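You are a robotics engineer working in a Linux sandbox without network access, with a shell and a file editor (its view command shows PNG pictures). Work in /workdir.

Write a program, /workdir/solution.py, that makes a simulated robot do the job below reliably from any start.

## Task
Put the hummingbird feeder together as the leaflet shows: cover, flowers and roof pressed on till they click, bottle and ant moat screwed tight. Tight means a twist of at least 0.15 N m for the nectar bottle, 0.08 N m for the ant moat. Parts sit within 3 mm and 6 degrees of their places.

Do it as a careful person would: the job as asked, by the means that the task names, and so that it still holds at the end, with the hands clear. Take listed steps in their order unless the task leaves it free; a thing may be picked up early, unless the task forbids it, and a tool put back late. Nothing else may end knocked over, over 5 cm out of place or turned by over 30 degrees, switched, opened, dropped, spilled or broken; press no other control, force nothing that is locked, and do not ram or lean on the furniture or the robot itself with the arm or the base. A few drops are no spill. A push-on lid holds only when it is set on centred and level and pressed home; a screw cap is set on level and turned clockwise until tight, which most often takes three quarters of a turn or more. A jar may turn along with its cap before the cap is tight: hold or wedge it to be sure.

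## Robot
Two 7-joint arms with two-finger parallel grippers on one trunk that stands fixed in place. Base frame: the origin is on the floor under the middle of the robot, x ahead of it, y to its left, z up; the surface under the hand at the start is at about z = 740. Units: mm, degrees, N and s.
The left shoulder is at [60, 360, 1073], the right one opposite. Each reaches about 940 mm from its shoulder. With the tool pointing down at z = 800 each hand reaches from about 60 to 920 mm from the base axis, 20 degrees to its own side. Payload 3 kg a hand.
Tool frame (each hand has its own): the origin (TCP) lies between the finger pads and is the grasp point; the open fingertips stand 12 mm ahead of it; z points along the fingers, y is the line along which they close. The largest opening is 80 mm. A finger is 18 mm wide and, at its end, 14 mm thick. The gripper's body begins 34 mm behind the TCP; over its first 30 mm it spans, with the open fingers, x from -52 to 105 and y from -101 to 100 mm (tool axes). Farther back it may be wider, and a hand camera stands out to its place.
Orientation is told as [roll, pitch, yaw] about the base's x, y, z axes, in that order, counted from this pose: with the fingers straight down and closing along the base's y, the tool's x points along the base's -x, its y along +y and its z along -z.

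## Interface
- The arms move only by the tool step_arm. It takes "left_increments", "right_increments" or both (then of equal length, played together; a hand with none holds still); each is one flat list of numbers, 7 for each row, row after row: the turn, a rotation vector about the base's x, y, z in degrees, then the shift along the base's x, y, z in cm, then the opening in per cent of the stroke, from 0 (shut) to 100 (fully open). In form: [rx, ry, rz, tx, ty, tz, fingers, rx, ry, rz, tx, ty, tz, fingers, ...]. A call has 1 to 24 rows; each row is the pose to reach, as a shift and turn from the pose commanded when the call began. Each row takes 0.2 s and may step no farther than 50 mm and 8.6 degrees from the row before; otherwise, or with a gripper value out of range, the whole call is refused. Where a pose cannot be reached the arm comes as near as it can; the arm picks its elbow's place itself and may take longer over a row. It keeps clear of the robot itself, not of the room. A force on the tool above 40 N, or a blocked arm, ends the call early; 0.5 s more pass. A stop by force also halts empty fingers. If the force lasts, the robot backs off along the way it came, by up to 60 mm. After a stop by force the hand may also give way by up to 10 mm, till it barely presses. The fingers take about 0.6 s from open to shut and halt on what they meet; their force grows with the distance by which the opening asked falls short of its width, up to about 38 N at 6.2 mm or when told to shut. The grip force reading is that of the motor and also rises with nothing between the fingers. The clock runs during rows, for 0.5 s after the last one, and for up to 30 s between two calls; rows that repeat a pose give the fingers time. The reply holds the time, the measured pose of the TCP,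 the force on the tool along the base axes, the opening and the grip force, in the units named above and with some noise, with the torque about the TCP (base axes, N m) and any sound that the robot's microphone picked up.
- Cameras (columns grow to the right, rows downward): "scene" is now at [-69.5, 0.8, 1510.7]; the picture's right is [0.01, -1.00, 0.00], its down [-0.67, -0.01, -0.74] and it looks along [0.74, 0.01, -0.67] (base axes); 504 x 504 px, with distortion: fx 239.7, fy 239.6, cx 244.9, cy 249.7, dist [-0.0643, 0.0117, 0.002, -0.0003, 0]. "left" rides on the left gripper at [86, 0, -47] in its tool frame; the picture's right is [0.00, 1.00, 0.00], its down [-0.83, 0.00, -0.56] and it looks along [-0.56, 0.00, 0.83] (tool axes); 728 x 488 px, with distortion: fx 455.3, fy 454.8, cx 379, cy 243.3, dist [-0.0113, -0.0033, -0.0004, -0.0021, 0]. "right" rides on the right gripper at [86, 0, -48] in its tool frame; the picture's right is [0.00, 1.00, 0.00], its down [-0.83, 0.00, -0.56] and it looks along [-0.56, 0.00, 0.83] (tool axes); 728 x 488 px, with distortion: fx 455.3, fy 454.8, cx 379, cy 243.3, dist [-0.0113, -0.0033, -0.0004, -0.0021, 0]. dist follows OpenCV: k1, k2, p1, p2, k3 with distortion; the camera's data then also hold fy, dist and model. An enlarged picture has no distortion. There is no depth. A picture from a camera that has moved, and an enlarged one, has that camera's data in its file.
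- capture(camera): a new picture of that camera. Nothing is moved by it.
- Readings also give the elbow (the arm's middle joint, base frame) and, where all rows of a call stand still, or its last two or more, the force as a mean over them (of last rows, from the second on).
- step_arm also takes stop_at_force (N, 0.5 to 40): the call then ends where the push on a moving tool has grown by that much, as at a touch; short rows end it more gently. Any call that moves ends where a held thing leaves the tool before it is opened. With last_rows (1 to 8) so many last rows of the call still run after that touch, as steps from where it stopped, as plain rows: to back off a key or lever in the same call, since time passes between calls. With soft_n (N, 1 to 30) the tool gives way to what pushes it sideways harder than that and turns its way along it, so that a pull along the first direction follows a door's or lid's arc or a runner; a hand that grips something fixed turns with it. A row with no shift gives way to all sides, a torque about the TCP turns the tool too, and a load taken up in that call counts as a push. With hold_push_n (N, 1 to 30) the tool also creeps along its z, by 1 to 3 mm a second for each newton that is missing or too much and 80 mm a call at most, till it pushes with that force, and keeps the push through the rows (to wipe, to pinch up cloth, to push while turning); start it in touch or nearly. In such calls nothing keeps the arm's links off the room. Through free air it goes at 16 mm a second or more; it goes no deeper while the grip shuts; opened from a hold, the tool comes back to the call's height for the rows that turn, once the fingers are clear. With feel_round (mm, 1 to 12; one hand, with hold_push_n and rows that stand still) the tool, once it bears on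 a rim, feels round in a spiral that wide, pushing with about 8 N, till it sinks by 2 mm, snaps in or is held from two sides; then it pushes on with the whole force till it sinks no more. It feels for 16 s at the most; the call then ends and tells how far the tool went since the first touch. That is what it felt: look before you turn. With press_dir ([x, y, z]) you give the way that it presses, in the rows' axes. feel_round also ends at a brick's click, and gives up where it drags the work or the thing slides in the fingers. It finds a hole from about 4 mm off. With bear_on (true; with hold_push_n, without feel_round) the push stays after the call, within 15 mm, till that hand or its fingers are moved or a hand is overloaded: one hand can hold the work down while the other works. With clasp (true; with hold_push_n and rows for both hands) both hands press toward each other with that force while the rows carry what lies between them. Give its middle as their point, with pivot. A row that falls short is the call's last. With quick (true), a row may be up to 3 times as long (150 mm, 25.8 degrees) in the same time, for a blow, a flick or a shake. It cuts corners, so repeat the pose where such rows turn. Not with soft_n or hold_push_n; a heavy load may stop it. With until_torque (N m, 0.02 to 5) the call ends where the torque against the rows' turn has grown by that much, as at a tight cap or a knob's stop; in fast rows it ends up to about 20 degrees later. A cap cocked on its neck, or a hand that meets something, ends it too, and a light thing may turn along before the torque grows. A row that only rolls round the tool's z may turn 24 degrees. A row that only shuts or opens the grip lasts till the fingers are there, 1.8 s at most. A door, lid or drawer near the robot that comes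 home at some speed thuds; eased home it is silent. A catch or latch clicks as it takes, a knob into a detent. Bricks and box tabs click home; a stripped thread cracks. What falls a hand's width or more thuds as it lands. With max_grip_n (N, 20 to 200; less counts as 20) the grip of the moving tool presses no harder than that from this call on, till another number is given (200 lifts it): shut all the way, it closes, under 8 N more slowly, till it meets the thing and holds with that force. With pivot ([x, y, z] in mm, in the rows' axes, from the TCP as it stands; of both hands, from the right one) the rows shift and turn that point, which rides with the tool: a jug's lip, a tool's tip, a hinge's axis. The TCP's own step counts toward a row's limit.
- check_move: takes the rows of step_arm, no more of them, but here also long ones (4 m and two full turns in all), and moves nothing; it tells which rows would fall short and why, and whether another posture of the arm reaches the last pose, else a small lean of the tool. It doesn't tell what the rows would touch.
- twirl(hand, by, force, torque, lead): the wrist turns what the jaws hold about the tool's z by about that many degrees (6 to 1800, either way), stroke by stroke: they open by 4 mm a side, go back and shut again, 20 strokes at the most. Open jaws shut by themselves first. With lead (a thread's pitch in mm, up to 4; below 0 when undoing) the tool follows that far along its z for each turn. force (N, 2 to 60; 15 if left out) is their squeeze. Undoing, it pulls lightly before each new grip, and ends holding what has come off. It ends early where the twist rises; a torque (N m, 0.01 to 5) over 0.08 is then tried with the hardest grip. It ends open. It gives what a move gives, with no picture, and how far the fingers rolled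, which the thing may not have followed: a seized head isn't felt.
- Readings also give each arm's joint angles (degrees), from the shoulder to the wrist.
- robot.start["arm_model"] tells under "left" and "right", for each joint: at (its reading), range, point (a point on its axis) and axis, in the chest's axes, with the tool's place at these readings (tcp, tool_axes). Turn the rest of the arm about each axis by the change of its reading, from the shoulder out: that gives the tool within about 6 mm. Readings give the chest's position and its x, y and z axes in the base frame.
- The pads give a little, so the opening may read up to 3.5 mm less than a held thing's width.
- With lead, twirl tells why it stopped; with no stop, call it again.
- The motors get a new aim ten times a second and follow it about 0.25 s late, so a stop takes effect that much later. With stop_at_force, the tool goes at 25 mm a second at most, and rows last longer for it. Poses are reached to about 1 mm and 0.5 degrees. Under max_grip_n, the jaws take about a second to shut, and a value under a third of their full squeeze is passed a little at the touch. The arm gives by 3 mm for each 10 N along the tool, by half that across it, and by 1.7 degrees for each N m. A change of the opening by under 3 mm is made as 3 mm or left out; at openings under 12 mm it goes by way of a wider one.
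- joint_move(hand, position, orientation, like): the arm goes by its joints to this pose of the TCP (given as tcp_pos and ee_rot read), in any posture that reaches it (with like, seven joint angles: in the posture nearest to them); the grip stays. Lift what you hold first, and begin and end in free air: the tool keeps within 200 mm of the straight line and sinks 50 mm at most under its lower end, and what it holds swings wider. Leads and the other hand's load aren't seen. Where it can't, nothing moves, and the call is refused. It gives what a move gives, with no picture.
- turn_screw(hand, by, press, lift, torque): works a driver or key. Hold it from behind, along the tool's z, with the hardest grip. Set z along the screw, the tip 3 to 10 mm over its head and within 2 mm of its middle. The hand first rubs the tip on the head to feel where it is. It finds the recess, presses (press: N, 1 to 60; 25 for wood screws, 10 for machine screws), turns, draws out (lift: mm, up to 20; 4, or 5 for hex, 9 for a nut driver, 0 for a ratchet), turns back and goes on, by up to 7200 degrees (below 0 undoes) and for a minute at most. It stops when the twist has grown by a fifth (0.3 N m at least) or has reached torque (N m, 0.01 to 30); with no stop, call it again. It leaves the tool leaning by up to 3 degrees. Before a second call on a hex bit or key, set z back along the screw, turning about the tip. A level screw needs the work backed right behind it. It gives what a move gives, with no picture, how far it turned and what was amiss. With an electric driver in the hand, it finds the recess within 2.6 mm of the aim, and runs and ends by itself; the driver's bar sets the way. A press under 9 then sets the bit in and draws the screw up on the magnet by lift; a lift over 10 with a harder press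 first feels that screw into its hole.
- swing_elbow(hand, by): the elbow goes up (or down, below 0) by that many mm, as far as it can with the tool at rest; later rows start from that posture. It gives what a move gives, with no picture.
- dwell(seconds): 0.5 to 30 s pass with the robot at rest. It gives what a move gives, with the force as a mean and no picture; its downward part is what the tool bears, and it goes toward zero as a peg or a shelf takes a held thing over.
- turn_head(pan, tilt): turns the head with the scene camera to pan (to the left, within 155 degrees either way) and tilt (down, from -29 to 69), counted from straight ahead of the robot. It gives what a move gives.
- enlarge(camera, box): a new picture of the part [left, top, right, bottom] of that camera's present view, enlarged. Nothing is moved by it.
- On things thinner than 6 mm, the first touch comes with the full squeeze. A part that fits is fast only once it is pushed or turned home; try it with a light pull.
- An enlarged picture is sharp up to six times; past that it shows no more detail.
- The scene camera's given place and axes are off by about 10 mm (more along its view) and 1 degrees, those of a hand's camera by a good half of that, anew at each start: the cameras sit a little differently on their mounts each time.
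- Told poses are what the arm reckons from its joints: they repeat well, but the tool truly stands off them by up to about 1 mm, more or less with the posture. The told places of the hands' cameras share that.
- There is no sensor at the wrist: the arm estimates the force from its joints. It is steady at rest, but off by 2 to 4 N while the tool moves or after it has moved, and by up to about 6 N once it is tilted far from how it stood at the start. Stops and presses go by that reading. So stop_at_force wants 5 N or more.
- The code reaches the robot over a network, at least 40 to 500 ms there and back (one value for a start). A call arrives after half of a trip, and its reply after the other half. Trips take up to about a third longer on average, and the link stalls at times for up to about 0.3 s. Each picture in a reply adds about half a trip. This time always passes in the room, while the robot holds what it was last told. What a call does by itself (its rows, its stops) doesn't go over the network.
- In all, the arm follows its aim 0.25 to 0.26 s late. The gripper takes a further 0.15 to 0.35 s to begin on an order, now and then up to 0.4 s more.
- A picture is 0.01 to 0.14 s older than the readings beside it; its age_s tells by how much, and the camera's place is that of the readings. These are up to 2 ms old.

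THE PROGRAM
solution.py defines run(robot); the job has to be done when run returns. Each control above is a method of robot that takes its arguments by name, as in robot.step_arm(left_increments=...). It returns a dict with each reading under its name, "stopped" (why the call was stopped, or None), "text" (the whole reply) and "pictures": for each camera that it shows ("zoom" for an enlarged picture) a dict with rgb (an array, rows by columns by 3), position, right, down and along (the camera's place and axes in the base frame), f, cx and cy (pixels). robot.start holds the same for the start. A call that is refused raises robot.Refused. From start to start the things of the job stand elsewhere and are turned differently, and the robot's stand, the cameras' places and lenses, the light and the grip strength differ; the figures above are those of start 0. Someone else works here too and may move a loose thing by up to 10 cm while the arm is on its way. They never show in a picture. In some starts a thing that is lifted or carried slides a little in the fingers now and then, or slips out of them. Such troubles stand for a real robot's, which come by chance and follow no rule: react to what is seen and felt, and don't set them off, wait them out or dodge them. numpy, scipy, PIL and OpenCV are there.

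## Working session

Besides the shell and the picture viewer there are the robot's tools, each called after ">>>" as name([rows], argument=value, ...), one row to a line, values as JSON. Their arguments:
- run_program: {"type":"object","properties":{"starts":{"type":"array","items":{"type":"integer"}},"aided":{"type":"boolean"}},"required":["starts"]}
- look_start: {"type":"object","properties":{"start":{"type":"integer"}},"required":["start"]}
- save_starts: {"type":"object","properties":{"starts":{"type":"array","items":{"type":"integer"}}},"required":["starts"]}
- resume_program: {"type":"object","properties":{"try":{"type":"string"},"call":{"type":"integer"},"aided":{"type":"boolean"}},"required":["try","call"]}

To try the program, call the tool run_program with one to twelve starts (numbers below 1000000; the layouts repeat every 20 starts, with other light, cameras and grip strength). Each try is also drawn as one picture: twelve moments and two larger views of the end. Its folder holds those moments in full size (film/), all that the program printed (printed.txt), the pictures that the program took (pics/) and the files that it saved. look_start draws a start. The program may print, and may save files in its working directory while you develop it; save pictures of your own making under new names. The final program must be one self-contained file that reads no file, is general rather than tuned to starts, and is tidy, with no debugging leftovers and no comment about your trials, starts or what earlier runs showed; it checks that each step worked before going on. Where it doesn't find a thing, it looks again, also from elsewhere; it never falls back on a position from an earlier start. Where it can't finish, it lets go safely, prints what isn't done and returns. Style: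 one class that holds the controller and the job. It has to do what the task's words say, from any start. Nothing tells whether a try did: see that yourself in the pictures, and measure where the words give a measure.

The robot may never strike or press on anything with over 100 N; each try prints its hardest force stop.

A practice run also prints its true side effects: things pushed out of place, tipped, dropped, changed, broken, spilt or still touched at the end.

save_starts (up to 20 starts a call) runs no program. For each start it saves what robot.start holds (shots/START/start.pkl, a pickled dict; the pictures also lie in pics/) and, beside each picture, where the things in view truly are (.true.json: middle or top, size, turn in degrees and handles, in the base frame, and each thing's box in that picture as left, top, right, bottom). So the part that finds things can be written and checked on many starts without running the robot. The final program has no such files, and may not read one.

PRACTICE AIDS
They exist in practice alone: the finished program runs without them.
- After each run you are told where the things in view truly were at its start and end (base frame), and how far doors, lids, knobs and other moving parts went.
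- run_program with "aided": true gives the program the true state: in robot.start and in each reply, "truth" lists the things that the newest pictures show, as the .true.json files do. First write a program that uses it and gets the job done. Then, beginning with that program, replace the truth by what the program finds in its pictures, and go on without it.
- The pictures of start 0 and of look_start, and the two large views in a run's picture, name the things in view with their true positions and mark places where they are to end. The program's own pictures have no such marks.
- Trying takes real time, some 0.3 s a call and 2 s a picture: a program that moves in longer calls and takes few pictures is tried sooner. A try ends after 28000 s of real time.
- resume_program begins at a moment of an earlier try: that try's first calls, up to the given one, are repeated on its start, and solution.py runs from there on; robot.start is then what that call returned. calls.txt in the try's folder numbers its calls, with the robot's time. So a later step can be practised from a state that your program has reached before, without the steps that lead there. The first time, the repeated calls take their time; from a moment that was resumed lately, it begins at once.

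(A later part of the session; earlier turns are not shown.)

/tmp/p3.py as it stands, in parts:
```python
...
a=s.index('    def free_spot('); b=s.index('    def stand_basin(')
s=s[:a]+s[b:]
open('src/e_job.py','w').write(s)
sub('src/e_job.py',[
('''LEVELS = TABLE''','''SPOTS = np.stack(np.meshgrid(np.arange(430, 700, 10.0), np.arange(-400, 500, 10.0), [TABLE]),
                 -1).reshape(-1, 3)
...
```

```bash
cd /workdir && sed -n 107,215p runs/055_start140/log.txt | cut -c1-210
```

```text
 580.0 c91    INJECT drop 66 110
 584.1 c92     INHAND washer true [-2.  -0.6 13.4] believed [-0.2 -0.  11.1] tilt 146 slant0 z872
 585.4 c93    INHAND washer true [146.2  55.1 118.7] believed [-0.2 -0.  11.1] tilt 91 slant0 z872
 585.4 c93    ARM left {} [526.5, 221.0, 872.5] [-0.1, 0.1, -61.9] F [-0.2, 0.5, -0.6] M [-0.04, -0.09, -0.02] w 34.4 []
 587.1 c94    INHAND washer true [211.9  72.1 118.7] believed [-0.2 -0.  11.1] tilt 90 slant0 z872
 588.1 c95    ARM left {} [526.5, 221.0, 872.5] [-0.1, 0.1, -61.9] F [-0.2, 0.5, -0.6] M [-0.03, -0.1, -0.02] w 23.3 []
 588.1 c96    LOOK 27 left [526.5 221.  872.5] tw-0 sl0 j7 -52.2 cpu49
 588.1 c96    LANDED [490.0, 442.0, 754.0] 90
 588.1 c96    RAISE deliver RuntimeError('injected drop')
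 588.1 c96    FORGET washer [526.6 220.8 858.9] T0.2 y100 m0.89 ERR [  36.6 -221.2  107.4] trueT90 y-76
 589.6 c97    ARM left {} [526.6, 221.0, 872.5] [-0.1, 0.1, -61.9] F [-0.2, 0.4, -0.6] M [-0.02, -0.09, -0.02] w 42.2 []
 592.6 c100     LOOK 28 left [544.7 170.4 937.8] tw-1 sl0 j7 -49.5 cpu49
 592.6 c100     measure False [ 3.3  1.4 -0. ] washer [552.4 160.3 782.4] T1.7 y5 m0.11 ERR [  62.3 -281.7   30.9] trueT90 y-76
 592.6 c100    search_feeder []
 598.0 c102     LOOK 29 left [558.5 167.4 937.3] tw-71 sl0 j7 -119.8 cpu51
 598.0 c102     measure False [0.6 2.  5.9] washer [549.7 160.8 788.4] T3.4 y4 m0.00 ERR [  59.7 -281.1   36.9] trueT90 y-76
 598.0 c102    search_feeder []
 605.2 c104     LOOK 30 left [536.2 158.4 938. ] tw71 sl0 j7 22.3 cpu54
 605.2 c104     measure False [-2.1  1.7  1.7] washer [547.  160.5 784.1] T1.9 y4 m0.10 ERR [  57.  -281.4   32.6] trueT90 y-76
 605.2 c104    search_feeder []
 609.3 c106    LOOK 31 left [468.8 212.1 980.2] tw74 sl0 j7 36.9 cpu56
 617.9 c109    LOOK 32 left [577.4 247.9 979.7] tw-94 sl0 j7 -142.4 cpu59
 626.8 c112    LOOK 33 left [476.2 193.6 979.6] tw96 sl0 j7 55.9 cpu61
 635.8 c115      LOOK 34 left [602.3 181.4 979.6] tw-94 sl0 j7 -144.3 cpu64
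 635.8 c115      feeder True cover [548.  159.5 768. ] T0.0 y4 m0.86 ERR [ 0.   0.5 -0. ] trueT0 y-49 merit 0.76
 643.0 c118      LOOK 35 left [494.7 136.5 980.1] tw95 sl0 j7 51.5 cpu65
 643.0 c118      feeder True cover [548.  158.6 768. ] T0.0 y5 m0.86 ERR [ 0.  -0.4 -0. ] trueT0 y-49 merit 0.76
 647.6 c120      LOOK 36 left [526.2 212.2 980.1] tw-5 sl0 j7 -48.1 cpu66
 647.6 c120      feeder True cover [548.1 159.1 768. ] T0.0 y5 m0.86 ERR [ 0.1  0.1 -0. ] trueT0 y-49 merit 0.75
 647.6 c120     whitest [616.1 159.1 745. ] site [548.1 159.1 740. ]
 653.9 c122     ARM left {'stop_at_force': 7} [548.0, 158.7, 816.6] [0.0, 0.0, -72.3] F [1.0, -0.7, -0.9] M [-0.18, -0.08, -0.11] w 22.2 ['stopped in row 11 (left hand): touch']
 654.9 c123     bear 9 d [-0.1  0.  -0.1] F [0.8, -1.2, 7.8] M [-0.1, -0.03, -0.16] 
 662.1 c127     LOOK 37 left [561.4 194.1 944.9] tw-4 sl0 j7 -53.9 cpu67
 662.1 c127     feeder True cover [469.5 159.9 768. ] T0.0 y5 m0.86 ERR [ 0.5  0.9 -0. ] trueT0 y-49 merit 0.71
 662.1 c127    freed [469.5 160.  740. ] [([490.0, 442.0, 754.0], 90)]
 667.8 c129    LOOK 38 left [ 559.8  250.7 1129.6] tw-33 sl0 j7 -72.1 cpu70
 674.8 c132    LOOK 39 right [ 520.3 -259.2 1129.9] tw32 sl0 j7 -84.1 cpu70
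 674.8 c132    observe True roof [791.4 402.3 741.7] T0.0 y0 m0.68 ERR [ 7.4 13.3 -4.3] trueT0 y-78
 674.8 c132    observe True moat [ 706.  -236.6  740.8] T0.0 y0 m0.86 ERR [ 1.   1.4 -3.2] trueT0 y-96
 674.8 c132    observe True perch tray [715.5 475.8 740.2] T0.0 y11 m0.69
 674.8 c132    observe True flower tray [ 715.4 -134.1  740. ] T0.0 y-6 m0.81
 674.8 c132    observe True bottle [ 771.2 -175.5  745. ] T0.0 y-0 m0.84 ERR [-0.8 -0.5  1. ] trueT0 y-96
 685.1 c134    LOOK 40 right [ 560.4    0.7 1119.6] tw89 sl1 j7 -127.8 cpu77
 697.2 c139    LOOK 41 left [ 540.6  519.8 1119.8] tw-133 sl0 j7 -151.1 cpu77
 697.2 c139    new washer [290.8 -67.3 761. ] T31.6 y175 m0.52 ERR [-197.9 -509.3    9.1] trueT90 y-76
 697.2 c139    plan left washer [290.8 -67.3 761. ] T31.6 y175 m0.52 ERR [-197.9 -509.3    9.1] trueT90 y-76 cost17.2 open42 slant32 pitch0 gz13.4 tw-60
 707.9 c141    LOOK 42 left [356.4 -66.9 866.1] tw-64 sl32 j7 -139.0 cpu84
 707.9 c141    observe False washer [290.8 -67.3 761. ] T31.6 y175 m0.52 ERR [-197.9 -509.3    9.1] trueT90 y-76
 707.9 c141    FORGET washer [290.8 -67.3 761. ] T31.6 y175 m0.52 ERR [-197.9 -509.3    9.1] trueT90 y-76
 707.9 c141    RAISE fetch RuntimeError('the washer is not where it was seen')
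 720.2 c146    LOOK 43 right [ 291.3 -112.4  980.1] tw-14 sl0 j7 -57.0 cpu84
 725.6 c148    LOOK 44 right [234.8 -74.  980.6] tw-97 sl0 j7 14.0 cpu87
 734.3 c151    LOOK 45 right [349.6 -60.1 979.2] tw96 sl0 j7 -150.1 cpu89
 742.4 c154     LOOK 46 right [458.  153.5 937.5] tw-71 sl0 j7 35.4 cpu91
 742.4 c154     measure False [-1.2  0.4  1.5] washer [468.3 160.4 783.9] T4.5 y5 m0.10 ERR [ -21.9 -281.7   32.4] trueT90 y-76
 742.4 c154    search_feeder []
 749.4 c156     LOOK 47 right [482.5 156.5 937.7] tw71 sl0 j7 -96.2 cpu94
 749.4 c156     measure False [-2.5 -0.2  3.3] washer [467.1 159.7 785.8] T2.8 y5 m0.00 ERR [ -22.8 -282.3   34.3] trueT90 y-76
 749.4 c156    search_feeder []
 757.6 c159      LOOK 48 right [411.5 152.8 980.3] tw-94 sl0 j7 56.2 cpu96
 757.6 c159      feeder True cover [469.  158.6 768. ] T0.0 y5 m0.86 ERR [-0.  -0.4 -0. ] trueT0 y-49 merit 0.75
 764.8 c162      LOOK 49 right [526.  165.7 980.3] tw93 sl0 j7 -119.7 cpu97
 764.8 c162      feeder True cover [469.2 158.9 768. ] T0.0 y5 m0.86 ERR [ 0.2 -0.1 -0. ] trueT0 y-49 merit 0.73
 769.3 c164      LOOK 50 right [475.9 100.7 980.3] tw4 sl0 j7 -36.6 cpu98
 769.3 c164      feeder True cover [469.7 158.3 768. ] T0.0 y4 m0.86 ERR [ 0.7 -0.7 -0. ] trueT0 y-49 merit 0.75
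 769.3 c164     whitest [427.8 104.8 745. ] site [469.7 158.3 740. ]
 775.6 c166     ARM right {'stop_at_force': 7} [470.1, 159.1, 816.4] [0.0, 0.2, 100.7] F [-0.7, 1.3, 1.6] M [-0.18, 0.06, -0.03] w 21.8 ['stopped in row 11 (right hand): touch']
 776.6 c167     bear 9 d [ 0.  -0.1 -0.1] F [-0.8, 1.3, 9.7] M [-0.27, -0.05, -0.07] 
 784.2 c171     LOOK 51 right [475.   75.5 944.9] tw11 sl0 j7 -42.9 cpu98
 784.2 c171     feeder True cover [546.6 175.3 768. ] T0.0 y4 m0.86 ERR [ 0.6 -0.7 -0. ] trueT0 y-49 merit 0.69
 784.2 c171    freed [546.6 175.3 740. ] [([490.0, 442.0, 754.0], 90)]
 791.1 c173    LOOK 52 right [ 360.2 -140.  1150.2] tw-81 sl0 j7 16.7 cpu102
 796.4 c176    LOOK 53 left [ 449.4  399.7 1150. ] tw39 sl0 j7 -38.7 cpu102
 796.4 c176    observe True roof [785.8 388.1 744.1] T0.0 y-0 m0.76 ERR [ 1.8 -0.9 -1.9] trueT0 y-78
 796.4 c176    observe False moat [ 706.  -236.6  740.8] T0.0 y0 m0.86 ERR [ 1.   1.4 -3.2] trueT0 y-96
 796.4 c176    FORGET moat [ 706.  -236.6  740.8] T0.0 y0 m0.86 ERR [ 1.   1.4 -3.2] trueT0 y-96
 796.4 c176    observe True perch tray [709.9 475.  740.1] T0.0 y12 m0.81
 796.4 c176    observe True leaflet [931.  101.1 739.9] T0.0 y9 m0.72
 796.4 c176    observe True flower tray [ 715.4 -134.6  740.1] T0.0 y-6 m0.77
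 796.4 c176    observe True bottle [ 771.7 -176.6  746.5] T0.0 y-0 m0.74 ERR [-0.3 -1.6  2.5] trueT0 y-96
 796.4 c176    new moat [ 712.7 -241.   736.9] T3.4 y0 m0.77 ERR [ 9.4 -3.8 -7.2] trueT0 y-96
 809.7 c178    LOOK 54 left [ 560.1  250.  1130.2] tw-33 sl0 j7 -95.0 cpu112
 816.8 c181    LOOK 55 right [ 519.8 -260.  1129.8] tw33 sl0 j7 -78.6 cpu112
 816.8 c181    observe True roof [791.2 402.3 741. ] T0.0 y-0 m0.68 ERR [ 7.2 13.3 -5. ] trueT0 y-78
 816.8 c181    observe True perch tray [716.  472.9 740.1] T0.0 y12 m0.73
 816.8 c181    observe True flower tray [ 715.2 -134.5  740.1] T0.0 y-6 m0.79
 816.8 c181    observe True bottle [ 771.7 -175.3  744.4] T0.0 y-0 m0.84 ERR [-0.3 -0.3  0.4] trueT0 y-96
 816.8 c181    observe True moat [ 706.2 -236.7  740.2] T0.0 y-0 m0.87 ERR [ 1.2  1.3 -3.8] trueT0 y-96
 826.4 c183    LOOK 56 right [ 560.1   -0.1 1119.9] tw89 sl0 j7 -132.5 cpu118
 837.5 c186     JOINTS [116.6, 13.1, -138.7, 122.5, 9.4, 68.0, -179.2]
 838.5 c187     JOINTS [119.9, 11.7, -141.0, 121.4, 8.2, 68.0, -185.2]
 838.5 c188    LOOK 57 left [ 540.2  520.5 1119.7] tw-134 sl0 j7 -185.2 cpu118
 838.5 c188    new washer [258.7 -66.8 762.3] T56.7 y142 m0.52 ERR [-229.6 -510.     9.7] trueT90 y-76
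 838.5 c188    plan left washer [258.7 -66.8 762.3] T56.7 y142 m0.52 ERR [-229.6 -510.     9.7] trueT90 y-76 cost30.1 open42 slant45 pitch12 gz13.3 tw55
 848.0 c189    JOINTS joint_move [15.2, -10.6, -31.7, 121.5, -5.7, 67.6, -40.5]
 853.6 c191     ARM left {} [331.7, -115.5, 848.7] [-13.6, 43.6, -53.1] F [-0.9, -0.2, -0.5] M [0.16, -0.38, -0.08] w 42.2 []
 853.6 c192    LOOK 58 left [ 331.7 -115.5  848.7] tw52 sl45 j7 5.3 cpu123
 853.6 c192    observe False washer [258.7 -66.8 762.3] T56.7 y142 m0.52 ERR [-229.6 -510.     9.7] trueT90 y-76
 853.6 c192    FORGET washer [258.7 -66.8 762.3] T56.7 y142 m0.52 ERR [-229.6 -510.     9.7] trueT90 y-76
 853.6 c192    RAISE fetch RuntimeError('the washer is not where it was seen')
 864.4 c196    LOOK 59 right [ 272.3 -101.   979.4] tw-14 sl0 j7 -45.0 cpu124
 869.6 c198    LOOK 60 right [210.7 -65.  979.8] tw-97 sl0 j7 25.2 cpu126
 878.3 c201    LOOK 61 right [317.5 -57.3 980. ] tw96 sl0 j7 -144.0 cpu129
 886.7 c204     LOOK 62 right [534.8 170.9 937.5] tw-70 sl0 j7 25.6 cpu131
 886.7 c204     measure False [-2.3  2.1  5.3] washer [544.3 177.4 787.7] T3.7 y4 m0.09 ERR [  54.1 -264.6   36.2] trueT90 y-76
 886.7 c204    search_feeder []
 893.7 c206     LOOK 63 right [559.3 171.1 937.7] tw71 sl0 j7 -106.5 cpu133
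 893.7 c206     measure False [0.5 0.7 1.5] washer [547.1 175.9 784. ] T2.9 y5 m0.00 ERR [  57.2 -266.2   32.5] trueT90 y-76
 893.7 c206    search_feeder []
```

```bash
cd /workdir && sed -n 460,871p src/e_job.py
```

```text
        blur = 2.3 if PARTS[work.kind].squeeze else 0  # a soft part is squeezed out of round
        if found.merit >= 0.3 and length(middle(found) - middle(work)) >= blur:
            work.pose, self.grip = found.pose, inverse(found.pose) @ tool
        return found.merit >= 0.3

    # -- handling

    def seat(self, kind):
        """Where the part belongs."""
        part = PARTS[kind]
        if part.base is None:
            return pose(self.site)
        offset = PORTS[self.flowers] if kind == "flower" else 0 * UP
        return self.fitted(part.base).pose @ pose(offset + part.seat * UP)

    def plan_pick(self, things, hands):
        """The cheapest way for one of the hands to take one of the things and set it on."""
        options, best, placings = [], SimpleNamespace(cost=np.inf), {}
        for thing, hand in product(things, hands):
            for grip, cost in grips(thing):
                tool = thing.pose @ grip
                if all(reachable(hand, at) for at in (tool, tool @ rise(-110), rise(120) @ tool)):
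                    cost += abs(twist_of(hand, tool)) / 90 + stretch_of(hand, tool) / 100
                    cost += length(turn_between(self.tool(), tool)) / 60 if hand == self.hand else 3
                    cost += 2 * (tilt_of(thing.pose) > 8 or thing.pose[2, 3] > TABLE + 5.5)
                    cost += 12 * sum(likeness(tool, miss) for miss in self.misses)
                    options += [SimpleNamespace(cost=cost + 2 * k, thing=thing, hand=hand, tool=tool,
                                                grip=grip, opening=opening)
                                for k, opening in enumerate(PARTS[thing.kind].openings)]
        points = {id(thing): self.obstacles(thing) for thing in things}
        for option in sorted(options, key=lambda option: option.cost):
            thing, boxes = option.thing, hand_boxes(option.opening)
            own = carried(thing.pose, thing.shape.bulk)
            for cloud, bonus in ((points[id(thing)], 0), (own, 2.5)):
                if option.cost < best.cost:
                    option.cost += tightness(bonus + min(clearance(option.tool @ rise(-back), boxes,
                                                                   cloud, 5) for back in (0, 15, 35)))
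            if option.cost < best.cost:
                key = option.hand, *option.grip[2].round(1)
                if key not in placings:
                    placings[key] = placing(option.hand, thing.kind, option.grip, self.seat(thing.kind),
                                            points[id(thing)]).cost
                option.cost += min(placings[key], 40)
                best = min(best, option, key=lambda option: option.cost)
        if best.cost == np.inf:
            for thing in things:
                self.forget(thing)
            raise RuntimeError(f"there is no way to take hold of the {things[0].kind}")
        return best

    def fetch(self, kind):
        """Go to a loose part, look at it from high and from low, and lift it."""
        plan, views = self.plan_pick(self.loose(kind), self.calibrated), []
        thing = plan.thing
        self.use(plan.hand)
        for standoff in (110, 35, 35, 35):
            self.opening[self.hand] = plan.opening
            self.misses.append(plan.tool)  # it stays a miss unless the arm gets there
            self.travel(plan.tool @ rise(-standoff))
            self.misses.pop()
            views.append(self.look())
            before = middle(thing)
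            if not self.observe(thing, views[-1], 26.0 if standoff > 50 else 12.0):
                self.forget(thing)
                self.blanks.append(before)
                raise RuntimeError(f"the {kind} is not where it was seen")
            if standoff > 50:
                known = len(self.things)
                self.review(views, [other for other in self.things if other is not thing and length(
                    (other.pose - thing.pose)[:2, 3]) < other.shape.girth + 110])
                if len(self.things) < known:
                    self.discover(views, 0.6)
            elif length(middle(thing) - before) < 2.5:
                self.refine(thing, views[-2:])
            plan = self.plan_pick([thing], [self.hand])
            above = plan.tool @ rise(-35)
            if length((above - self.tool())[:3, 3]) < 9 and length(turn_between(above, self.tool())) < 10:
                break
        else:
            if length(middle(thing) - before) > 4:
                raise RuntimeError(f"the {kind} does not keep still")
            self.travel(above)
        self.opening[self.hand], self.sounds = plan.opening, ""
        self.misses.append(plan.tool)
        self.move(above, plan.tool @ rise(-25))
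        if self.feel(plan.tool, 4) > 2.5:
            raise RuntimeError(f"the fingers met something at the {kind}")
        self.work = thing
        self.jaws(PARTS[kind].squeeze)
        self.grip = inverse(thing.pose) @ self.tool()
        self.grip = pose(self.grip[:3, 1] * self.off_centre()) @ self.grip
        if self.holds():
            self.lift(30)
        if not self.holds():
            raise RuntimeError(f"the fingers did not get the {kind}")
        self.misses = []

    def off_centre(self):
        """How far along the closing line the jaws have drawn the part to their middle."""
        part, side = PARTS[self.work.kind], self.grip[:3, 3] @ self.grip[:3, 1]
        centre = np.sign(side) * (84.1 if self.work.kind == "ring" else part.rim)
        return centre + part.grip * self.grip[2, 1] - side

    def hover(self):
        """Carry the held part over its place and measure both; gives the tool's pose at home."""
        kind, part = self.work.kind, PARTS[self.work.kind]
        over, near = rise(part.entry + (85 if part.rim else 45)), None
        for _ in range(4):
            plan = placing(self.hand, kind, self.grip, self.seat(kind), self.obstacles(), near)
            if plan.cost > 35:
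                break
            shift = (over @ plan.tool - self.tool())[:3, 3]
            if near is not None and length(shift) < 14 and length(turn_between(near, plan.tool)) < 12:
                self.move(over @ plan.tool)
                return plan.tool
            self.travel(over @ plan.tool)
            near = self.tool()
            if part.base:
                if not self.holds():
                    raise RuntimeError(f"the {kind} has slipped out")
                view = self.look()
                self.locate_held(view)
                if not self.find_feeder(part.base, view):
                    near = None
        self.put_down()
        raise RuntimeError(f"the {kind} needs another grip")

    def deliver(self):
        """Lower the held part until it rests on its place, probing round if it meets a rim."""
        work, part = self.work, PARTS[self.work.kind]
        for nudge in NUDGES:
            tool = self.hover()
            tool = pose(spin(bearing(tool[:3, 0]))[:3, :3] @ nudge) @ tool
            self.move(rise(part.entry + 4) @ tool, step=20.0)
            height = self.feel(rise(part.touch - 2.5) @ tool, 2) + part.touch - 2.5
            work.pose = self.tool() @ inverse(self.grip)
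            if not part.squeeze and not self.holds():
                raise RuntimeError(f"the {work.kind} has slipped out")
            limit = (part.touch + part.entry) / 2 if part.base else np.inf
            if height > limit and self.locate_held(self.look()):  # it may have slid in the fingers
                height = (work.pose - self.seat(work.kind))[2, 3]
            if height <= limit:
                work.fitted = True
                return
            self.lift(20)
        self.put_down()
        raise RuntimeError(f"the {work.kind} stops {height:.1f} mm over its place")

    def measure(self, work, view, gap):
        """Find the part on its place, at most gap above it; tells whether the view shows it there."""
        seat = self.seat(work.kind)
        frames = [rise(height) @ seat @ spin(turn) for height in np.arange(0, gap + 1, 2.0)
                  for turn in turns_of(work.shape)]
        found = recognise(work, view, frames, disc(6, 1), 1.2, [3, 3, 2, 2, 2, 6],
                          self.around_of(work), tries=3)
        x, y, z = (found.pose - seat)[:3, 3]
        if found.merit < GLIMPSED or np.hypot(x, y) > 3 or z > gap + 3 or tilt_of(found.pose) > 6 + gap:
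            return False
        work.pose = seat @ rise(z if gap else 0) @ spin(bearing((inverse(seat) @ found.pose)[:3, 0]))
        return True

    def inspect(self, gap=0.0, view=None):
        """Check that the part is on its place, at most gap above it, from up to three sides."""
        work, part = self.work, PARTS[self.work.kind]
        for twist in (None, -80, 80):
            top = carried(self.seat(work.kind), work.shape.height * UP)
            view = view or self.look_at(top, 170 if part.rim else 105, twist)
            if (self.find_feeder(work.kind if part.hides else part.base, view)
                    and self.measure(work, view, gap)):
                return
            view = None
        if "snap" not in self.sounds:  # what has clicked in must not be pulled at again
            work.fitted = False
            raise RuntimeError(f"the {work.kind} is not on its place")

    def take_hold(self, yaw):
        """Come down on the part that stands on its place and shut the fingers on it."""
        part = PARTS[self.work.kind]
        tool = tool_pose(carried(self.work.pose, (part.grip + part.depths[0]) * UP), yaw)
        self.opening[self.hand] = part.openings[0]
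        self.travel(rise(45) @ tool)
        if self.feel(tool, 5) > 2.5:
            raise RuntimeError(f"the fingers met something at the {self.work.kind}")
        self.jaws(0.0)
        self.grip = inverse(self.work.pose) @ self.tool()
        if not self.holds():
            raise RuntimeError(f"the fingers did not get the {self.work.kind}")

    def touch_crown(self, thing):
        """Set the fingertips on top of the part; gives the pose at which they should meet it."""
        crown = carried(thing.pose, PARTS[thing.kind].crown * UP)
        tool = tool_pose(crown + 12.5 * UP, easy_yaw(self.hand, crown) + twist_of(self.hand, self.tool()))
        self.opening[self.hand] = PARTS[thing.kind].straddle
        self.move(rise(40) @ tool, rise(15) @ tool)
        self.feel(rise(-3) @ tool, 2)
        return tool

    def click(self):
        """Press on the part with the fingertips, ever harder, until it is heard to snap in."""
        work, tool = self.work, self.touch_crown(self.work)
        rest = self.aim[self.hand].copy()
        for force in PRESSES:
            if "snap" not in self.sounds and (self.tool() - tool)[2, 3] > -7:
                self.bear(rest, force)
        self.bear(rest, 0)
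        self.leave()
        self.opening[self.hand] = 40.0
        if "snap" not in self.sounds:
            raise RuntimeError(f"the {work.kind} does not click")
        work.pose[2, 3] = self.seat(work.kind)[2, 3]

    def free_washer(self):
        """Slide the feeder away from the washer, if that is caught in the perch ring."""
        cover, washers = self.fitted("cover"), self.loose("washer")
        if any(length((middle(washer) - self.site)[:2]) > 100 or middle(washer)[2] > TABLE + 21
               for washer in washers):
            return
        self.slides += 1
        place = self.whitest_in_ring()
        for washer in washers:
            place = middle(washer)
            self.forget(washer)
        ways = np.array([80 * spin(bearing(self.site - place) + swerve)[:3, 0] for swerve in (0, -40, 40)])
        others = [carried(thing.pose, thing.shape.bulk) for thing in self.things if not thing.fitted]
        way = roomiest(self.site + ways, np.vstack([np.zeros((0, 3)), *others]), SHOULDER) - self.site
        self.touch_crown(cover)
        rest = self.aim[self.hand].copy()
        self.bear(rest, 9)
        self.play([strained(self.hand, tool, 9) for tool in glide(self.hand, rest, pose(way) @ rest, 6)])
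        self.shift_feeder(pose((self.tool() - rest)[:3, 3] * [1, 1, 0]))
        self.lift(45)
        view = self.look_at(place + way / 2, 200)
        self.find_feeder("cover", view)
        self.discover([view], 0.6)

    def put_down(self):
        """Set the held part on a free spot of the table, as upright as the grip allows."""
        work, choices = self.work, []
        spot = roomiest(SPOTS, self.obstacles(), [self.hand])
        boxes = hand_boxes(PARTS[work.kind].width + 9)
        for twist, pitch in product(range(-90, 91, 15), range(-48, 49, 3)):
            tool = tool_pose(spot, easy_yaw(self.hand, spot) + twist) @ pose(turn=(0, pitch, 0))
            bulk = carried(tool @ inverse(self.grip), work.shape.bulk)
            tool = pose(spot - (*bulk[:, :2].mean(0), bulk[:, 2].min())) @ tool
            frame = tool @ inverse(self.grip)
            cost = tilt_of(frame)
            if work.kind == "bottle" and cost > 7:  # it would topple: lay it where it is easy to take
                heading = easy_yaw(self.hand, spot) + MIDDLE_TWIST[self.hand]
                cost = 20 + abs(cost - 90) + abs(wrapped(bearing(frame[:3, 2]) - heading)) / 5
            if reachable(self.hand, tool):
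                cost += abs(twist) / 30 + tightness(clearance(tool, boxes, self.obstacles(), 5) + 3)
                choices.append((cost, tool))
        if not choices:
            raise RuntimeError(f"there is no way to put the {work.kind} down")
        tool = min(choices, key=lambda choice: choice[0])[1]
        self.travel(rise(25) @ tool)
        self.feel(rise(-2) @ tool, 3)
        work.pose = self.tool() @ inverse(self.grip)
        self.leave()
        self.forget(work)
        self.work = None

    def leave(self):
        if self.grip is not None:
            self.release()
        self.lift(45)

    # -- the steps

    def stand_basin(self, kind):
        """Stand the basin where both hands reach it, and calibrate their cameras on it."""
        if self.work is None:
            self.search(kind)
            basin = self.loose(kind)[0]
            if not self.calibrated:
                self.use(nearer_hand(middle(basin)))
                self.calibrate(basin)
            self.site = roomiest(SPOTS, self.obstacles(basin), SHOULDER)
            if length(basin.pose[:3, 3] - self.site) > 15:
                self.fetch(kind)
        if self.grip is not None:
            self.deliver()
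            self.work.fitted = False
            self.leave()
        basin, self.work = self.loose(kind)[0], None
        for hand in SHOULDER:
            if hand not in self.calibrated:
                self.use(hand)
                self.calibrate(basin)
        basin.fitted = True
        self.take_stock()

    def set_on(self, kind):
        """Bring the part to its place, unless it is there already."""
        if self.work is None:
            self.search(kind)
        if self.work is None:
            self.fetch(kind)
        if not self.work.fitted:
            self.deliver()

    def lay_in(self, kind):
        self.set_on(kind)
        self.leave()
        self.inspect()

    def press_on(self, kind):
        """Let go of the part on its place, so that it can centre itself, and press it home."""
        self.set_on(kind)
        self.leave()
        self.inspect(gap=4)
        if "snap" not in self.sounds:
            self.click()
            self.inspect()

    def plug_in(self, kind):
        """Press a flower into the next port; from then on it counts as a part of the cover."""
        self.press_on(kind)
        self.things = [thing for thing in self.things if thing is not self.work]
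        self.flowers += 1
        self.wanted[kind] -= 1
        self.fitted("cover").shape = COVERS[self.flowers]

    def screw_on(self, kind):
        """Turn the part clockwise until it takes the whole feeder round with it, under a firm push.

        The push sets the twist at which the basin slips on the table: about 0.01 N m for each
        newton, which comes to about one and a half times what is asked. Until the part is seated
        the push is kept light, so that the feeder can follow the hand without straining its catches.
        """
        self.set_on(kind)
        self.leave()
        work, part, turn, firm, push = self.work, PARTS[kind], 0, False, LIGHT_PUSH
        for _ in range(18):
            place = carried(work.pose, (part.grip + part.depths[0]) * UP)
            yaw = easy_yaw(self.hand, place) + STROKE / 2
            self.opening[self.hand] = part.openings[0]
            self.travel(tool_pose(place + 50 * UP, yaw))
            view, before = self.look(), self.fitted("cover").pose
            if not self.find_feeder("cover", view):
                turn = 0
                continue
            along = turn and abs(turn_between(before, self.fitted("cover").pose)[2]) > 12
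            self.inspect(part.touch + 2, view)
            seated = along and (work.pose - self.seat(kind))[2, 3] < 3.5
            if seated and firm:
                return
            if (along or firm) and not seated:
                push = min(push + 2, part.push)
            self.take_hold(yaw)
            firm, turn = seated, LAST_STROKE if seated else STROKE
            self.stroke(part.push if firm else push, turn)
            self.leave()
        raise RuntimeError(f"the {kind} does not get tight")

    def recover(self):
        """After a mishap: draw back, keeping hold only of a loose part that is well in the fingers."""
        work = self.work
        if work is not None and (work.fitted or self.grip is None or not self.holds()):
            if self.grip is not None and not work.fitted:
                work.pose = self.tool() @ inverse(self.grip)
            self.grip = None
            if not work.fitted:
                self.forget(work)
                self.work = None
            self.jaws(max(self.readings[f"{self.hand}_grip_width"], PARTS[work.kind].openings[0]))
        self.unwind()
        if self.tool()[2, 3] < 1040:
            self.lift(40)
        if self.bumped and self.work is None:  # something is not where it is thought to be
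            self.bumped = False
            self.survey()

    def withdraw(self, _):
        """Set down whatever is still held and take the hand away."""
        if self.work is not None:
            self.recover()
        if self.grip is not None:
            self.put_down()
        self.travel(PARKED[self.hand])

    def carry_out(self, step, kind=None):
        """Do one step, recovering from mishaps; tells whether it got done."""
        self.sounds = ""
        for attempt in range(ATTEMPTS):
            try:
                if attempt:
                    self.recover()
                step(kind)
                self.work = None
                return True
            except Exception as trouble:  # whatever it is, the hands must not be left in the work
                print(f"Mishap: {trouble}.")
        return False

    def run(self):
        steps = [(self.stand_basin, "basin"), (self.lay_in, "ring"), (self.press_on, "cover"),
                 *[(self.plug_in, "flower")] * 5, (self.lay_in, "washer"), (self.screw_on, "bottle"),
                 (self.press_on, "roof"), (self.screw_on, "moat")]
        while steps and self.carry_out(*steps[0]):
            steps.pop(0)
        self.carry_out(self.withdraw)
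        if self.popped:
            print("Not done: a part that had clicked in was heard to come loose again.")
        if steps:
            print("Not done: " + ", ".join(kind for _, kind in steps) + ".")
        if not steps and not self.popped:
            print("The feeder is assembled.")


def run(robot):
    FeederAssembly(robot).run()
```

```bash
cd /workdir && cat dev/rp.py; sed -n 1,193p src/d_plan.py
```

```text
import pickle, glob, sys, time, os
for _f in sorted(glob.glob('/workdir/src/[a-e]_*.py')): exec(compile(open(_f).read(), _f, 'exec'))
np.set_printoptions(suppress=True, linewidth=220, precision=1)
NAME = {'basin': 'feeder basin', 'ring': 'perch ring', 'washer': 'neck washer', 'cover': 'feeder cover', 'crown': 'feeder cover', 'flower': 'feeder flower', 'bottle': 'nectar bottle', 'roof': 'copper roof', 'moat': 'ant moat', 'flower tray': 'flower tray', 'perch tray': 'perch tray', 'leaflet': 'feeder leaflet'}
HH = {'basin': 34, 'ring': 11, 'washer': 5, 'cover': 36, 'crown': 36, 'flower': 24, 'bottle': 128, 'roof': 46, 'moat': 62, 'flower tray': 22, 'perch tray': 16, 'leaflet': 266}
def rdir(run): return glob.glob('/workdir/runs/%s' % run.replace('_', '_start', 1) if 'start' not in run else run)[0]
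def load(run, n):
    d = pickle.load(open('%s/v/%03d.pkl' % (rdir(run), n), 'rb')); d['pic']['rgb'] = cv2.imdecode(d['pic']['rgb'], 1); return d
def job(run, n):
    d = load(run, n); st = d['state']; j = FeederAssembly.__new__(FeederAssembly); j.work = None; j.things = []
    for k, v in st.items():
        if k != 'things': setattr(j, k, v)
    j.leads = []; j.flowers = st.get('flowers', 5 - len(st.get('ports', ())))
    for e in st['things']:
        t = body(e['kind'], e['pose']); t.fitted = e['fitted']; t.merit = e['merit']; j.things.append(t)
        if e['work']: j.work = t
        if t.kind == 'cover': t.shape = COVERS[j.flowers]
    if not hasattr(j, 'wanted'): j.wanted = {k: t.count for k, t in THINGS.items()}; j.misses = []
    j.tool = lambda hand=None: d['tool']
    j.readings = {j.hand + '_grip_width': d['width']}
    if run[:3] <= '023':
        M = pickle.load(open('/workdir/dev/mounts.pkl', 'rb')); j.mounts = {h: M[run, h] for h in SHOULDER}
    v = make_view(d['pic'], d['tool'], j.mounts[j.hand], d['width']); v.rgb = d['pic']['rgb']; v.tool = d['tool']; v.truth = d['truth']
    return j, v
def err(t, truth):
    c = [o for o in truth if o['name'] == NAME.get(t.kind)]
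    if not c: return None, None
    p = carried(t.pose, UP * HH[t.kind] / 2 + (66 * (t.kind == 'leaflet'), 0, 0)); o = min(c, key=lambda o: length(p - o['centre']))
    return p - o['centre'], o
def desc(t, truth=()):
    s = '%s %s T%.1f y%.0f m%.2f' % (t.kind, t.pose[:3, 3], tilt_of(t.pose), bearing(t.pose[:3, 0]), t.merit)
    e, o = err(t, truth)
    return s + (' ERR %s trueT%d y%d' % (e, o['tilt'], o['yaw']) if o else '')
def draw(v, things, label=''):
    im = v.rgb.copy(); im[v.free == 0] //= 2
    for t in things:
        for x, y in project(v, contour(t, v)[0])[0]:
            if 0 < x < 728 and 0 < y < 488: cv2.circle(im, (int(x * 8), int(y * 8)), 7, (0, 255, 0), -1, cv2.LINE_AA, 3)
    cv2.putText(im, label, (5, 22), 0, .7, (255, 255, 255), 2)
    return im
def sheet(ims, cols=2, sc=1.0):
    ims = [cv2.resize(i, None, fx=sc, fy=sc, interpolation=cv2.INTER_AREA) for i in ims]
    ims += [0 * ims[0]] * (-len(ims) % cols)
    cv2.imwrite('/workdir/pics/a.png', np.vstack([np.hstack(ims[k:k + cols]) for k in range(0, len(ims), cols)])[..., ::-1])
def looks(run, key):
    """numbers of the LOOKs that are followed by a log line containing key"""
    out, n = [], None
    for l in open(rdir(run) + '/log.txt'):
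        if ' LOOK ' in l: n = int(l.split('LOOK')[1].split()[0])
        elif key in l and n not in out: out.append(n)
    return out
# ------------------------------------------------------------------ planning


def facts(**values):
    defaults = dict(base=None, seat=0.0, rim=0.0, depths=(0,), tilts=(0,), leans=(), stand=4.0,
                    count=1, squeeze=0.0, hides=False)
    return SimpleNamespace(**{**defaults, **values})


# base, seat: the part that it goes on, and its height on that part when home.
# entry, touch: its heights over the seat where it is clear, and where it comes to rest.
# grip, rim, depths: where the pads take it. width, openings, squeeze: the jaws' gaps for that.
# tilts, leans: how it can lie as a rule, and after a fall. stand: about how far over the table.
# hides: whether it hides its base from above. pitch, push: its thread, and the push to tighten it.
# crown, straddle: the height at which the fingertips press on it, and the gap between them then.
PARTS = {
    "basin": facts(entry=12, touch=0, grip=28, rim=54.4, width=2.2, openings=(26,), stand=0,
                   leans=(7, 14)),
    "ring": facts(base="basin", seat=10.5, entry=23.5, touch=0, grip=13, rim=85, depths=(0, 3),
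                  width=6.8, openings=(13.5,), stand=9, leans=(5, 10, 16)),
    "cover": facts(base="basin", seat=28, entry=6, touch=1.3, grip=27, depths=(2.5,), width=38.8,
                   openings=(56, 48), leans=(7, 14, 22), hides=True, crown=36, straddle=22),
    "bottle": facts(base="cover", seat=19, entry=21, touch=9, grip=110, depths=(3,), width=55.6,
                    openings=(74, 66), leans=(90, 83, 97, 180), pitch=3, push=19),
    "roof": facts(base="bottle", seat=118, entry=10, touch=1.3, grip=28, depths=(5.5, 8), width=25.7,
                  openings=(44, 35), tilts=(0, 130), leans=(12, 24, 118, 142), hides=True,
                  crown=33.7, straddle=13),
    "moat": facts(base="roof", seat=34, entry=12, touch=3, grip=28, depths=(8,), width=49.7,
                  openings=(66, 58), tilts=(0, 51, 90), leans=(12, 38, 64, 77, 105), pitch=1, push=11),
    "washer": facts(base="cover", seat=14.5, entry=32, touch=20, grip=7.4, depths=(6,), width=23.5,
                    openings=(42, 34), squeeze=23.5, stand=9, leans=(28, 14, 44, 60, 76)),
    "flower": facts(base="cover", seat=8, entry=9, touch=1, grip=15.4, depths=(4, 6, 8, 10), count=5,
                    width=28.6, openings=(40, 35), tilts=(0, 49, 90, 155), leans=(22, 70, 120, 180),
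                    crown=24.3, straddle=0),
}
FURNISHINGS = {"leaflet": facts(stand=0), "flower tray": facts(), "perch tray": facts()}
THINGS = {**PARTS, **FURNISHINGS}


def nearer_hand(place):
    return min(SHOULDER, key=lambda hand: length(place - SHOULDER[hand]))


def easy_yaw(hand, place):
    """The yaw at which the wrist is in the middle of its travel."""
    return bearing(place - SHOULDER[hand]) + MIDDLE_TWIST[hand]


def wrist_of(tool):
    return carried(tool, (0, 0, -210))


def slant_of(tool):
    return tilt_of(tool @ POINT_DOWN)


def twist_of(hand, tool):
    yaw = bearing(uprighted(tool @ POINT_DOWN)[:3, 0])
    return wrapped(yaw - easy_yaw(hand, wrist_of(tool)))


def stretch_of(hand, tool):
    x, y, z = (wrist_of(tool) - SHOULDER[hand]) @ tool[:3, :3]
    return np.hypot(z, np.hypot(x, y) - 88)


def bend_of(hand, tool):
    """The angle from the forearm down to the tool. Where it is small, the wrist flips over."""
    arm, axis, stretch = wrist_of(tool) - SHOULDER[hand], tool[:3, 2], stretch_of(hand, tool)
    out = unit(arm * [1, 1, 0])
    arm = arm - 88 * unit(out - axis * (out @ axis))
    corner = np.arccos((FOREARM ** 2 + stretch ** 2 - UPPER_ARM ** 2) / (2 * FOREARM * stretch))
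    return np.degrees(np.arcsin(unit(arm)[2]) - corner - np.arctan2(axis[2], axis @ out)) - 12


def from_other_arm(hand, tool):
    return wrist_of(tool) - SHOULDER[hand] * [1, -1, 1]


def reachable(hand, tool):
    slant = slant_of(tool)
    return (slant < 52 and 275 < stretch_of(hand, tool) < 700 and abs(twist_of(hand, tool)) < 135 - slant
            and length(from_other_arm(hand, tool)) > 320 and (slant < 4 or bend_of(hand, tool) > 10))


def outward_of(hand, tool):
    return unit((tool[:3, 3] - SHOULDER[hand]) * [1, 1, 0])


def strained(hand, tool, force):
    """The pose to command so that the tool keeps its place and bears straight down with this force.

    The loaded arm gives outward as well as upward, which would lever the work sideways.
    """
    reach = (tool[:3, 3] - SHOULDER[hand]) * [1, 1, 0] / 620
    give = 0.12 * reach + (0.3 + 0.25 * reach @ reach) * UP
    return pose(-force * give) @ swivelled(tool, 0.033 * force * np.cross(UP, reach))


def glide(hand, start, end, step=45.0):
    """Eased poses from start to end, turning the way that the wrist can go."""
    first, last = (np.r_[tool[:3, 3], lean_of(-tool[:3, 2]),
                         easy_yaw(hand, wrist_of(tool)) + twist_of(hand, tool)]
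                   for tool in (start, end))
    change = last - first
    rows = max(length(change[:3]) / step, (length(change[3:6]) + abs(change[6])) / 8)
    if length(change) < 0.05:
        return []
    shares = np.cumsum([1, 1] if rows < 1 else [0.3, 0.7, *[1] * int(rows - 1), 0.7, 0.3])
    return [tool_pose(values[:3], values[6], values[3:6])
            for values in first + np.outer(shares / shares[-1], change)]


def hand_boxes(opening, load=None):
    """Boxes in the tool frame round the hand, its cameras, its fingers and what it holds."""
    boxes = [((-32, -103, -115), (32, 103, -34)), ((-53, -50, -88), (-28, 50, -46)),
             ((30, -20, -102), (112, 20, -46)), ((-46, -46, -160), (46, 90, -108)),
             ((-110, -110, -320), (110, 110, -150))]
    for x, inner, outer, back, front in ((9, 0, 14.5, -7, 12.5), (10, 3, 21, -16, -7),
                                         (11, 3, 28, -34, -16)):
        boxes += [((-x, side * (opening / 2 + inner), back), (x, side * (opening / 2 + outer), front))
                  for side in (-1, 1)]
    if load is not None:
        boxes.append((load.min(0), load.max(0)))
    boxes = np.array(boxes, float)
    return boxes.mean(1), abs(boxes[:, 1] - boxes[:, 0]) / 2


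def clearance(tool, boxes, points, most=30.0):
    """The least gap from the boxes to these points and to the table, told up to most."""
    centres, halves = boxes
    bottom = tool[2, 3] + (centres @ tool[2, :3] - halves @ abs(tool[2, :3])).min()
    local = (points[points[:, 2] > bottom - most] - tool[:3, 3]) @ tool[:3, :3]
    excess = abs(local[length(local[:, :2]) < 260, None] - centres) - halves
    gaps = length(np.maximum(excess, 0)) + np.minimum(excess.max(2), 0)
    return min(gaps.min(initial=most), bottom - TABLE)


def tightness(gap):
    """The cost of working with so little room."""
    return np.inf if gap < -6 else 0.4 * max(5 - gap, 0) ** 2 + 20 * max(-gap, 0)


def grips(thing):
    """The tool's poses in the part's frame for taking hold of it, each with a cost."""
    part, tilt = PARTS[thing.kind], tilt_of(thing.pose)
    angles, pitches = np.arange(0, 360, 9 if part.rim else 18), [0] if tilt < 8 else range(-174, 180, 6)
    if 8 <= tilt < 172:
        angles = bearing(thing.pose[2]) + np.add.outer([0, 180], [0, -12, 12, -24, 24]).ravel()
    for angle, pitch, depth, side in product(angles, pitches, part.depths, {part.rim, -part.rim}):
        grip = spin(angle) @ pose((0, side, part.grip), (0, pitch, 0)) @ rise(depth) @ POINT_DOWN
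        slant = slant_of(thing.pose @ grip)
        across_petals = thing.kind == "flower" and abs(wrapped(angle, 36)) < 9
        if slant < 50:
            yield grip, (0.7 * (depth - part.depths[0]) + (slant ** 2 + pitch ** 2) / 250
                         + 1.5 * across_petals)


def likeness(tool, other):
    """How nearly two grips are the same, from 0 to 1."""
    axes = abs((tool[:3, 1:3] * other[:3, 1:3]).sum(0))
    return ramp(length((tool - other)[:3, 3]), 8, 3) * (axes ** [6, 12]).prod()


def placing(hand, kind, grip, seat, points, near=None):
    """The best turn about the seat's axis for setting a part on with this grip, and its cost."""
    part = PARTS[kind]
    boxes = hand_boxes(part.width + 9)
    choices = []
    for turn in range(0, 360, 6):
        tool = seat @ spin(turn) @ rise(part.touch + 2) @ grip
        if reachable(hand, tool) and reachable(hand, rise(part.entry + 50) @ tool):
            cost = abs(twist_of(hand, tool)) / 100
            choices.append((cost + (0 if near is None else length(turn_between(near, tool)) / 30),
                            turn, tool))
    best = SimpleNamespace(cost=np.inf)
    for cost, turn, tool in sorted(choices, key=lambda choice: choice[0]):
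        if cost < best.cost:
            cost += tightness(clearance(tool, boxes, points, 5))
        if cost < best.cost:
            best = SimpleNamespace(cost=cost, tool=seat @ spin(turn) @ grip)
    return best



def roomiest(spots, points, hands):
    """The spot on the table that is best clear of these points and in reach of these hands."""
    room = [cKDTree(np.vstack([points[points[:, 2] > level, :2], [(0, 9999)]])).query(spots[:, :2])[0]
            - need for level, need in ((0, 95), (TABLE + 75, 140))]
    spans = np.array([length((spots - SHOULDER[hand])[:, :2]) for hand in hands])
    margin = np.min([*room, *(730 - spans), *(spans - 350), spots[:, 0] - 375], axis=0)
    return spots[np.argmax(np.minimum(margin, 55) - 0.03 * length(spots - (480, 60, TABLE)))]
```

```bash
cd /workdir && python3 -c "
import cv2,numpy as np
ims=[cv2.imread('runs/055_start140/v/%03d.jpg'%n) for n in (38,41,53,27)]
cv2.imwrite('pics/a.png',np.vstack([np.hstack(ims[:2]),np.hstack(ims[2:])]))"; sed -n 1,124p src/b_shapes.py
```

```text
# -------------------------------------------------------------------- shapes

GRAIN = 4  # cells per mm in the cross-section of a turned solid


def turned(outline, colour, centre=(0, 0, 0)):
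    """A solid of revolution from its (radius, height) outline, given anticlockwise."""
    outline = np.array(outline, float)
    section = np.zeros(np.ceil((outline.max(0)[::-1] + 3) * GRAIN).astype(int), np.uint8)
    corners = outline + [0, 1] - [2, 0] * (outline[:, :1] == 0)
    cv2.fillPoly(section, [np.round(corners * GRAIN * 16).astype(np.int32)], 1, shift=4)
    section = cv2.erode(section, np.ones((3, 3), np.uint8)) > 0
    heart = UP * (outline[:, 1].min() + outline[:, 1].max()) / 2
    return SimpleNamespace(outline=outline, colour=colour, centre=np.array(centre, float),
                           section=section, heart=heart + centre,
                           radius=length(outline - heart[1:]).max())


def tube(inner, outer, bottom, top):
    return [(inner, bottom), (outer, bottom), (outer, top), (inner, top)]


def within(solid, points):
    local = points - solid.centre
    rows, columns = solid.section.shape
    row = np.clip((local[..., 2] + 1) * GRAIN + 0.5, 0, rows - 1).astype(int)
    column = np.minimum(np.hypot(local[..., 0], local[..., 1]) * GRAIN + 0.5, columns - 1)
    return solid.section[row, column.astype(int)]


def panel(low, high, colour=None):
    """A rectangle between two opposite corners, with one side along y; bare edges if no colour."""
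    corners = [low, (low[0], high[1], low[2]), high, (high[0], low[1], high[2])]
    return SimpleNamespace(corners=np.array(corners, float), colour=colour)


def spaced(start, end, spacing):
    count = max(1, round(length(end - start) / spacing))
    return start + np.outer((np.arange(count) + 0.5) / count, end - start)


def shape(solids, spacing, panels=(), lines=(), period=None, extras=()):
    """A thing made of turned solids, panels and straight edges, sampled for matching."""
    edges, tangents, skin, colours = [], [], [], []
    lines = list(lines)
    for solid in solids:
        merged = [other for other in solids if other is not solid and other.colour == solid.colour]
        for (r0, z0), (r1, z1) in zip(solid.outline, np.roll(solid.outline, -1, 0)):
            if r0 > 0:
                ring = around(r0, max(10, int(2 * np.pi * r0 / spacing)), z0)
                for other in merged:
                    for step in (-0.6, 0.6):
                        ring = ring[~within(other, ring + solid.centre + step * UP)]
                edges.append(ring + solid.centre)
                tangents.append(unit(np.cross(UP, ring)))
            bands = round(np.hypot(r1 - r0, z1 - z0) / (2 * spacing) + 0.2) if r0 + r1 else 0
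            for share in (np.arange(bands) + 0.5) / max(bands, 1):
                radius, height = r0 + share * (r1 - r0), z0 + share * (z1 - z0)
                ring = around(radius, max(3, int(np.pi * radius / spacing)), height)
                skin.append(ring + solid.centre)
                colours += [solid.colour] * len(ring)
    for flat in panels:
        lines += zip(flat.corners, np.roll(flat.corners, -1, 0))
        first, second, _, last = flat.corners
        for point in spaced(first, last, 2 * spacing) if flat.colour else ():
            skin.append(spaced(point, point + second - first, 2 * spacing))
            colours += [flat.colour] * len(skin[-1])
    for start, end in lines:
        edges.append(spaced(start, end, min(spacing, length(end - start) / 10)))
        tangents.append(np.tile(unit(end - start), (len(edges[-1]), 1)))
    bulk = np.vstack([*edges, *skin, *extras])
    edges = np.vstack(edges)
    centre = UP * edges[:, 2].max() / 2
    return SimpleNamespace(solids=solids, spacing=spacing, period=period, edges=edges,
                           tangents=np.vstack(tangents), skin=np.vstack(skin), bulk=bulk,
                           colours=np.array(colours), centre=centre, height=bulk[:, 2].max(),
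                           radius=length(edges - centre).max(), girth=length(edges[:, :2]).max())


PORTS = around(39.5, 5)
PLATE = turned([(0, 0), (52.5, 0), (52.5, 5.8), (57.5, 5.8), (57.5, 11), (53.7, 14.1), (19.4, 14.1),
                (19.4, 36), (15.8, 36), (14.5, 34.7), (14.5, 15), (0, 15)], "red")
BOSS = [(4.8, 14.1), (9, 14.1), (9, 17), (6, 17), (4.8, 15.8)]
STEM = [(0, 0), (3.2, 0), (4.4, 1.2), (4.4, 9), (7.8, 9), (10.4, 12.4), (0, 12.4)], "yellow"
HEAD = tube(0, 14.3, 12.4, 19.6), "yellow"
EYE = [(0, 19.6), (5.9, 19.6), (5.1, 22.6), (1.55, 24.3), (0, 24.3)], "white"
COVERS = [  # by the number of flowers that are in
    shape([PLATE] + [turned(BOSS, "red", port) for port in PORTS[count:]]
          + [turned(*solid, port + 8 * UP) for port in PORTS[:count] for solid in (HEAD, EYE)],
          3, period=360 if count % 5 else 72) for count in range(6)]
SPOKES = [carried(spin(72 * k), [(64, side, 5.5), (79.5, side, 5.5)])
          for k in range(5) for side in (-2.8, 2.8)]
SOCKETS = [(-82, 112, 0), (-76, 56, 0), (-82, 0, 0), (-76, -56, 0), (-82, -112, 0)]
TRAY = [panel((-125, -150, 10.5), (125, 150, 10.5)), panel((-121, -146, 11), (121, 146, 11))]
FLOOR = panel((-119, -144, 4), (119, 144, 4), "grey")
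SHAPES = {
    "basin": shape([turned([(0, 0), (64, 0), (64, 10.3), (55.6, 10.3), (55.3, 33.7),
                            (53.4, 33.7), (53.4, 4), (0, 4)], "red")], 4),
    "ring": shape([turned([(80.5, 0), (87.7, 0), (87.7, 11), (82.1, 11), (80.5, 9.4)], "black"),
                   turned([(56.9, 0), (62.8, 0), (62.8, 8), (58, 8), (56.9, 6.9)], "black")],
                  5, lines=SPOKES, period=72),
    "cover": COVERS[0],
    "flower": shape([turned(*STEM), turned(*EYE)]
                    + [turned(tube(0, 7.5, 12.4, 19.6), "yellow", petal)
                       for petal in around(7.3, 5)], 1.3, period=72),
    "washer": shape([turned(tube(7.2, 13.56, 0, 5.2), "white")], 1.5),
    "bottle": shape([turned([(0, 0), (13, 0), (13, 22), *[(28, z) for z in (42, 56, 76, 96, 125)],
                             (26, 128), (0, 128)], "teal")], 3),
    "roof": shape([turned([(0, 0), (31.85, 0), (31.85, 12.2), (12.85, 20.2), (12.85, 33.7),
                           (3, 33.7), (3, 46), (0, 46)], "copper")], 2.5),
    "moat": shape([turned([(0, 0), (12, 0), (12, 16), (24.85, 16), (24.85, 40), (21.85, 40),
                           (21.85, 19.5), (4, 19.5), (4, 44), (0, 44)], "red")], 2.5,
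                  extras=[around(10, 12, 53), around(5, 8, 62)]),
    "flower tray": shape([turned(tube(5.3, 10.5, 4, 18.6), "brown", socket) for socket in SOCKETS]
                         + [turned(tube(14, 20, 4, 22), "brown", (60, -35, 0)),
                            turned(tube(13, 19, 4, 19), "brown", (0, -105, 0))],
                         4, [*TRAY, FLOOR], period=360),
    "perch tray": shape([], 4, [*TRAY, FLOOR, panel((-95, -110, 12), (-45, -90, 12), "brown"),
                                panel((-94, 11, 12), (94, 19, 12), "brown"),
                                panel((-94, 71, 12), (94, 79, 12), "brown")], period=360),
    "leaflet": shape([], 8, [panel((0, -211, 0), (132, 211, 266), "grey")], period=60),
}
```

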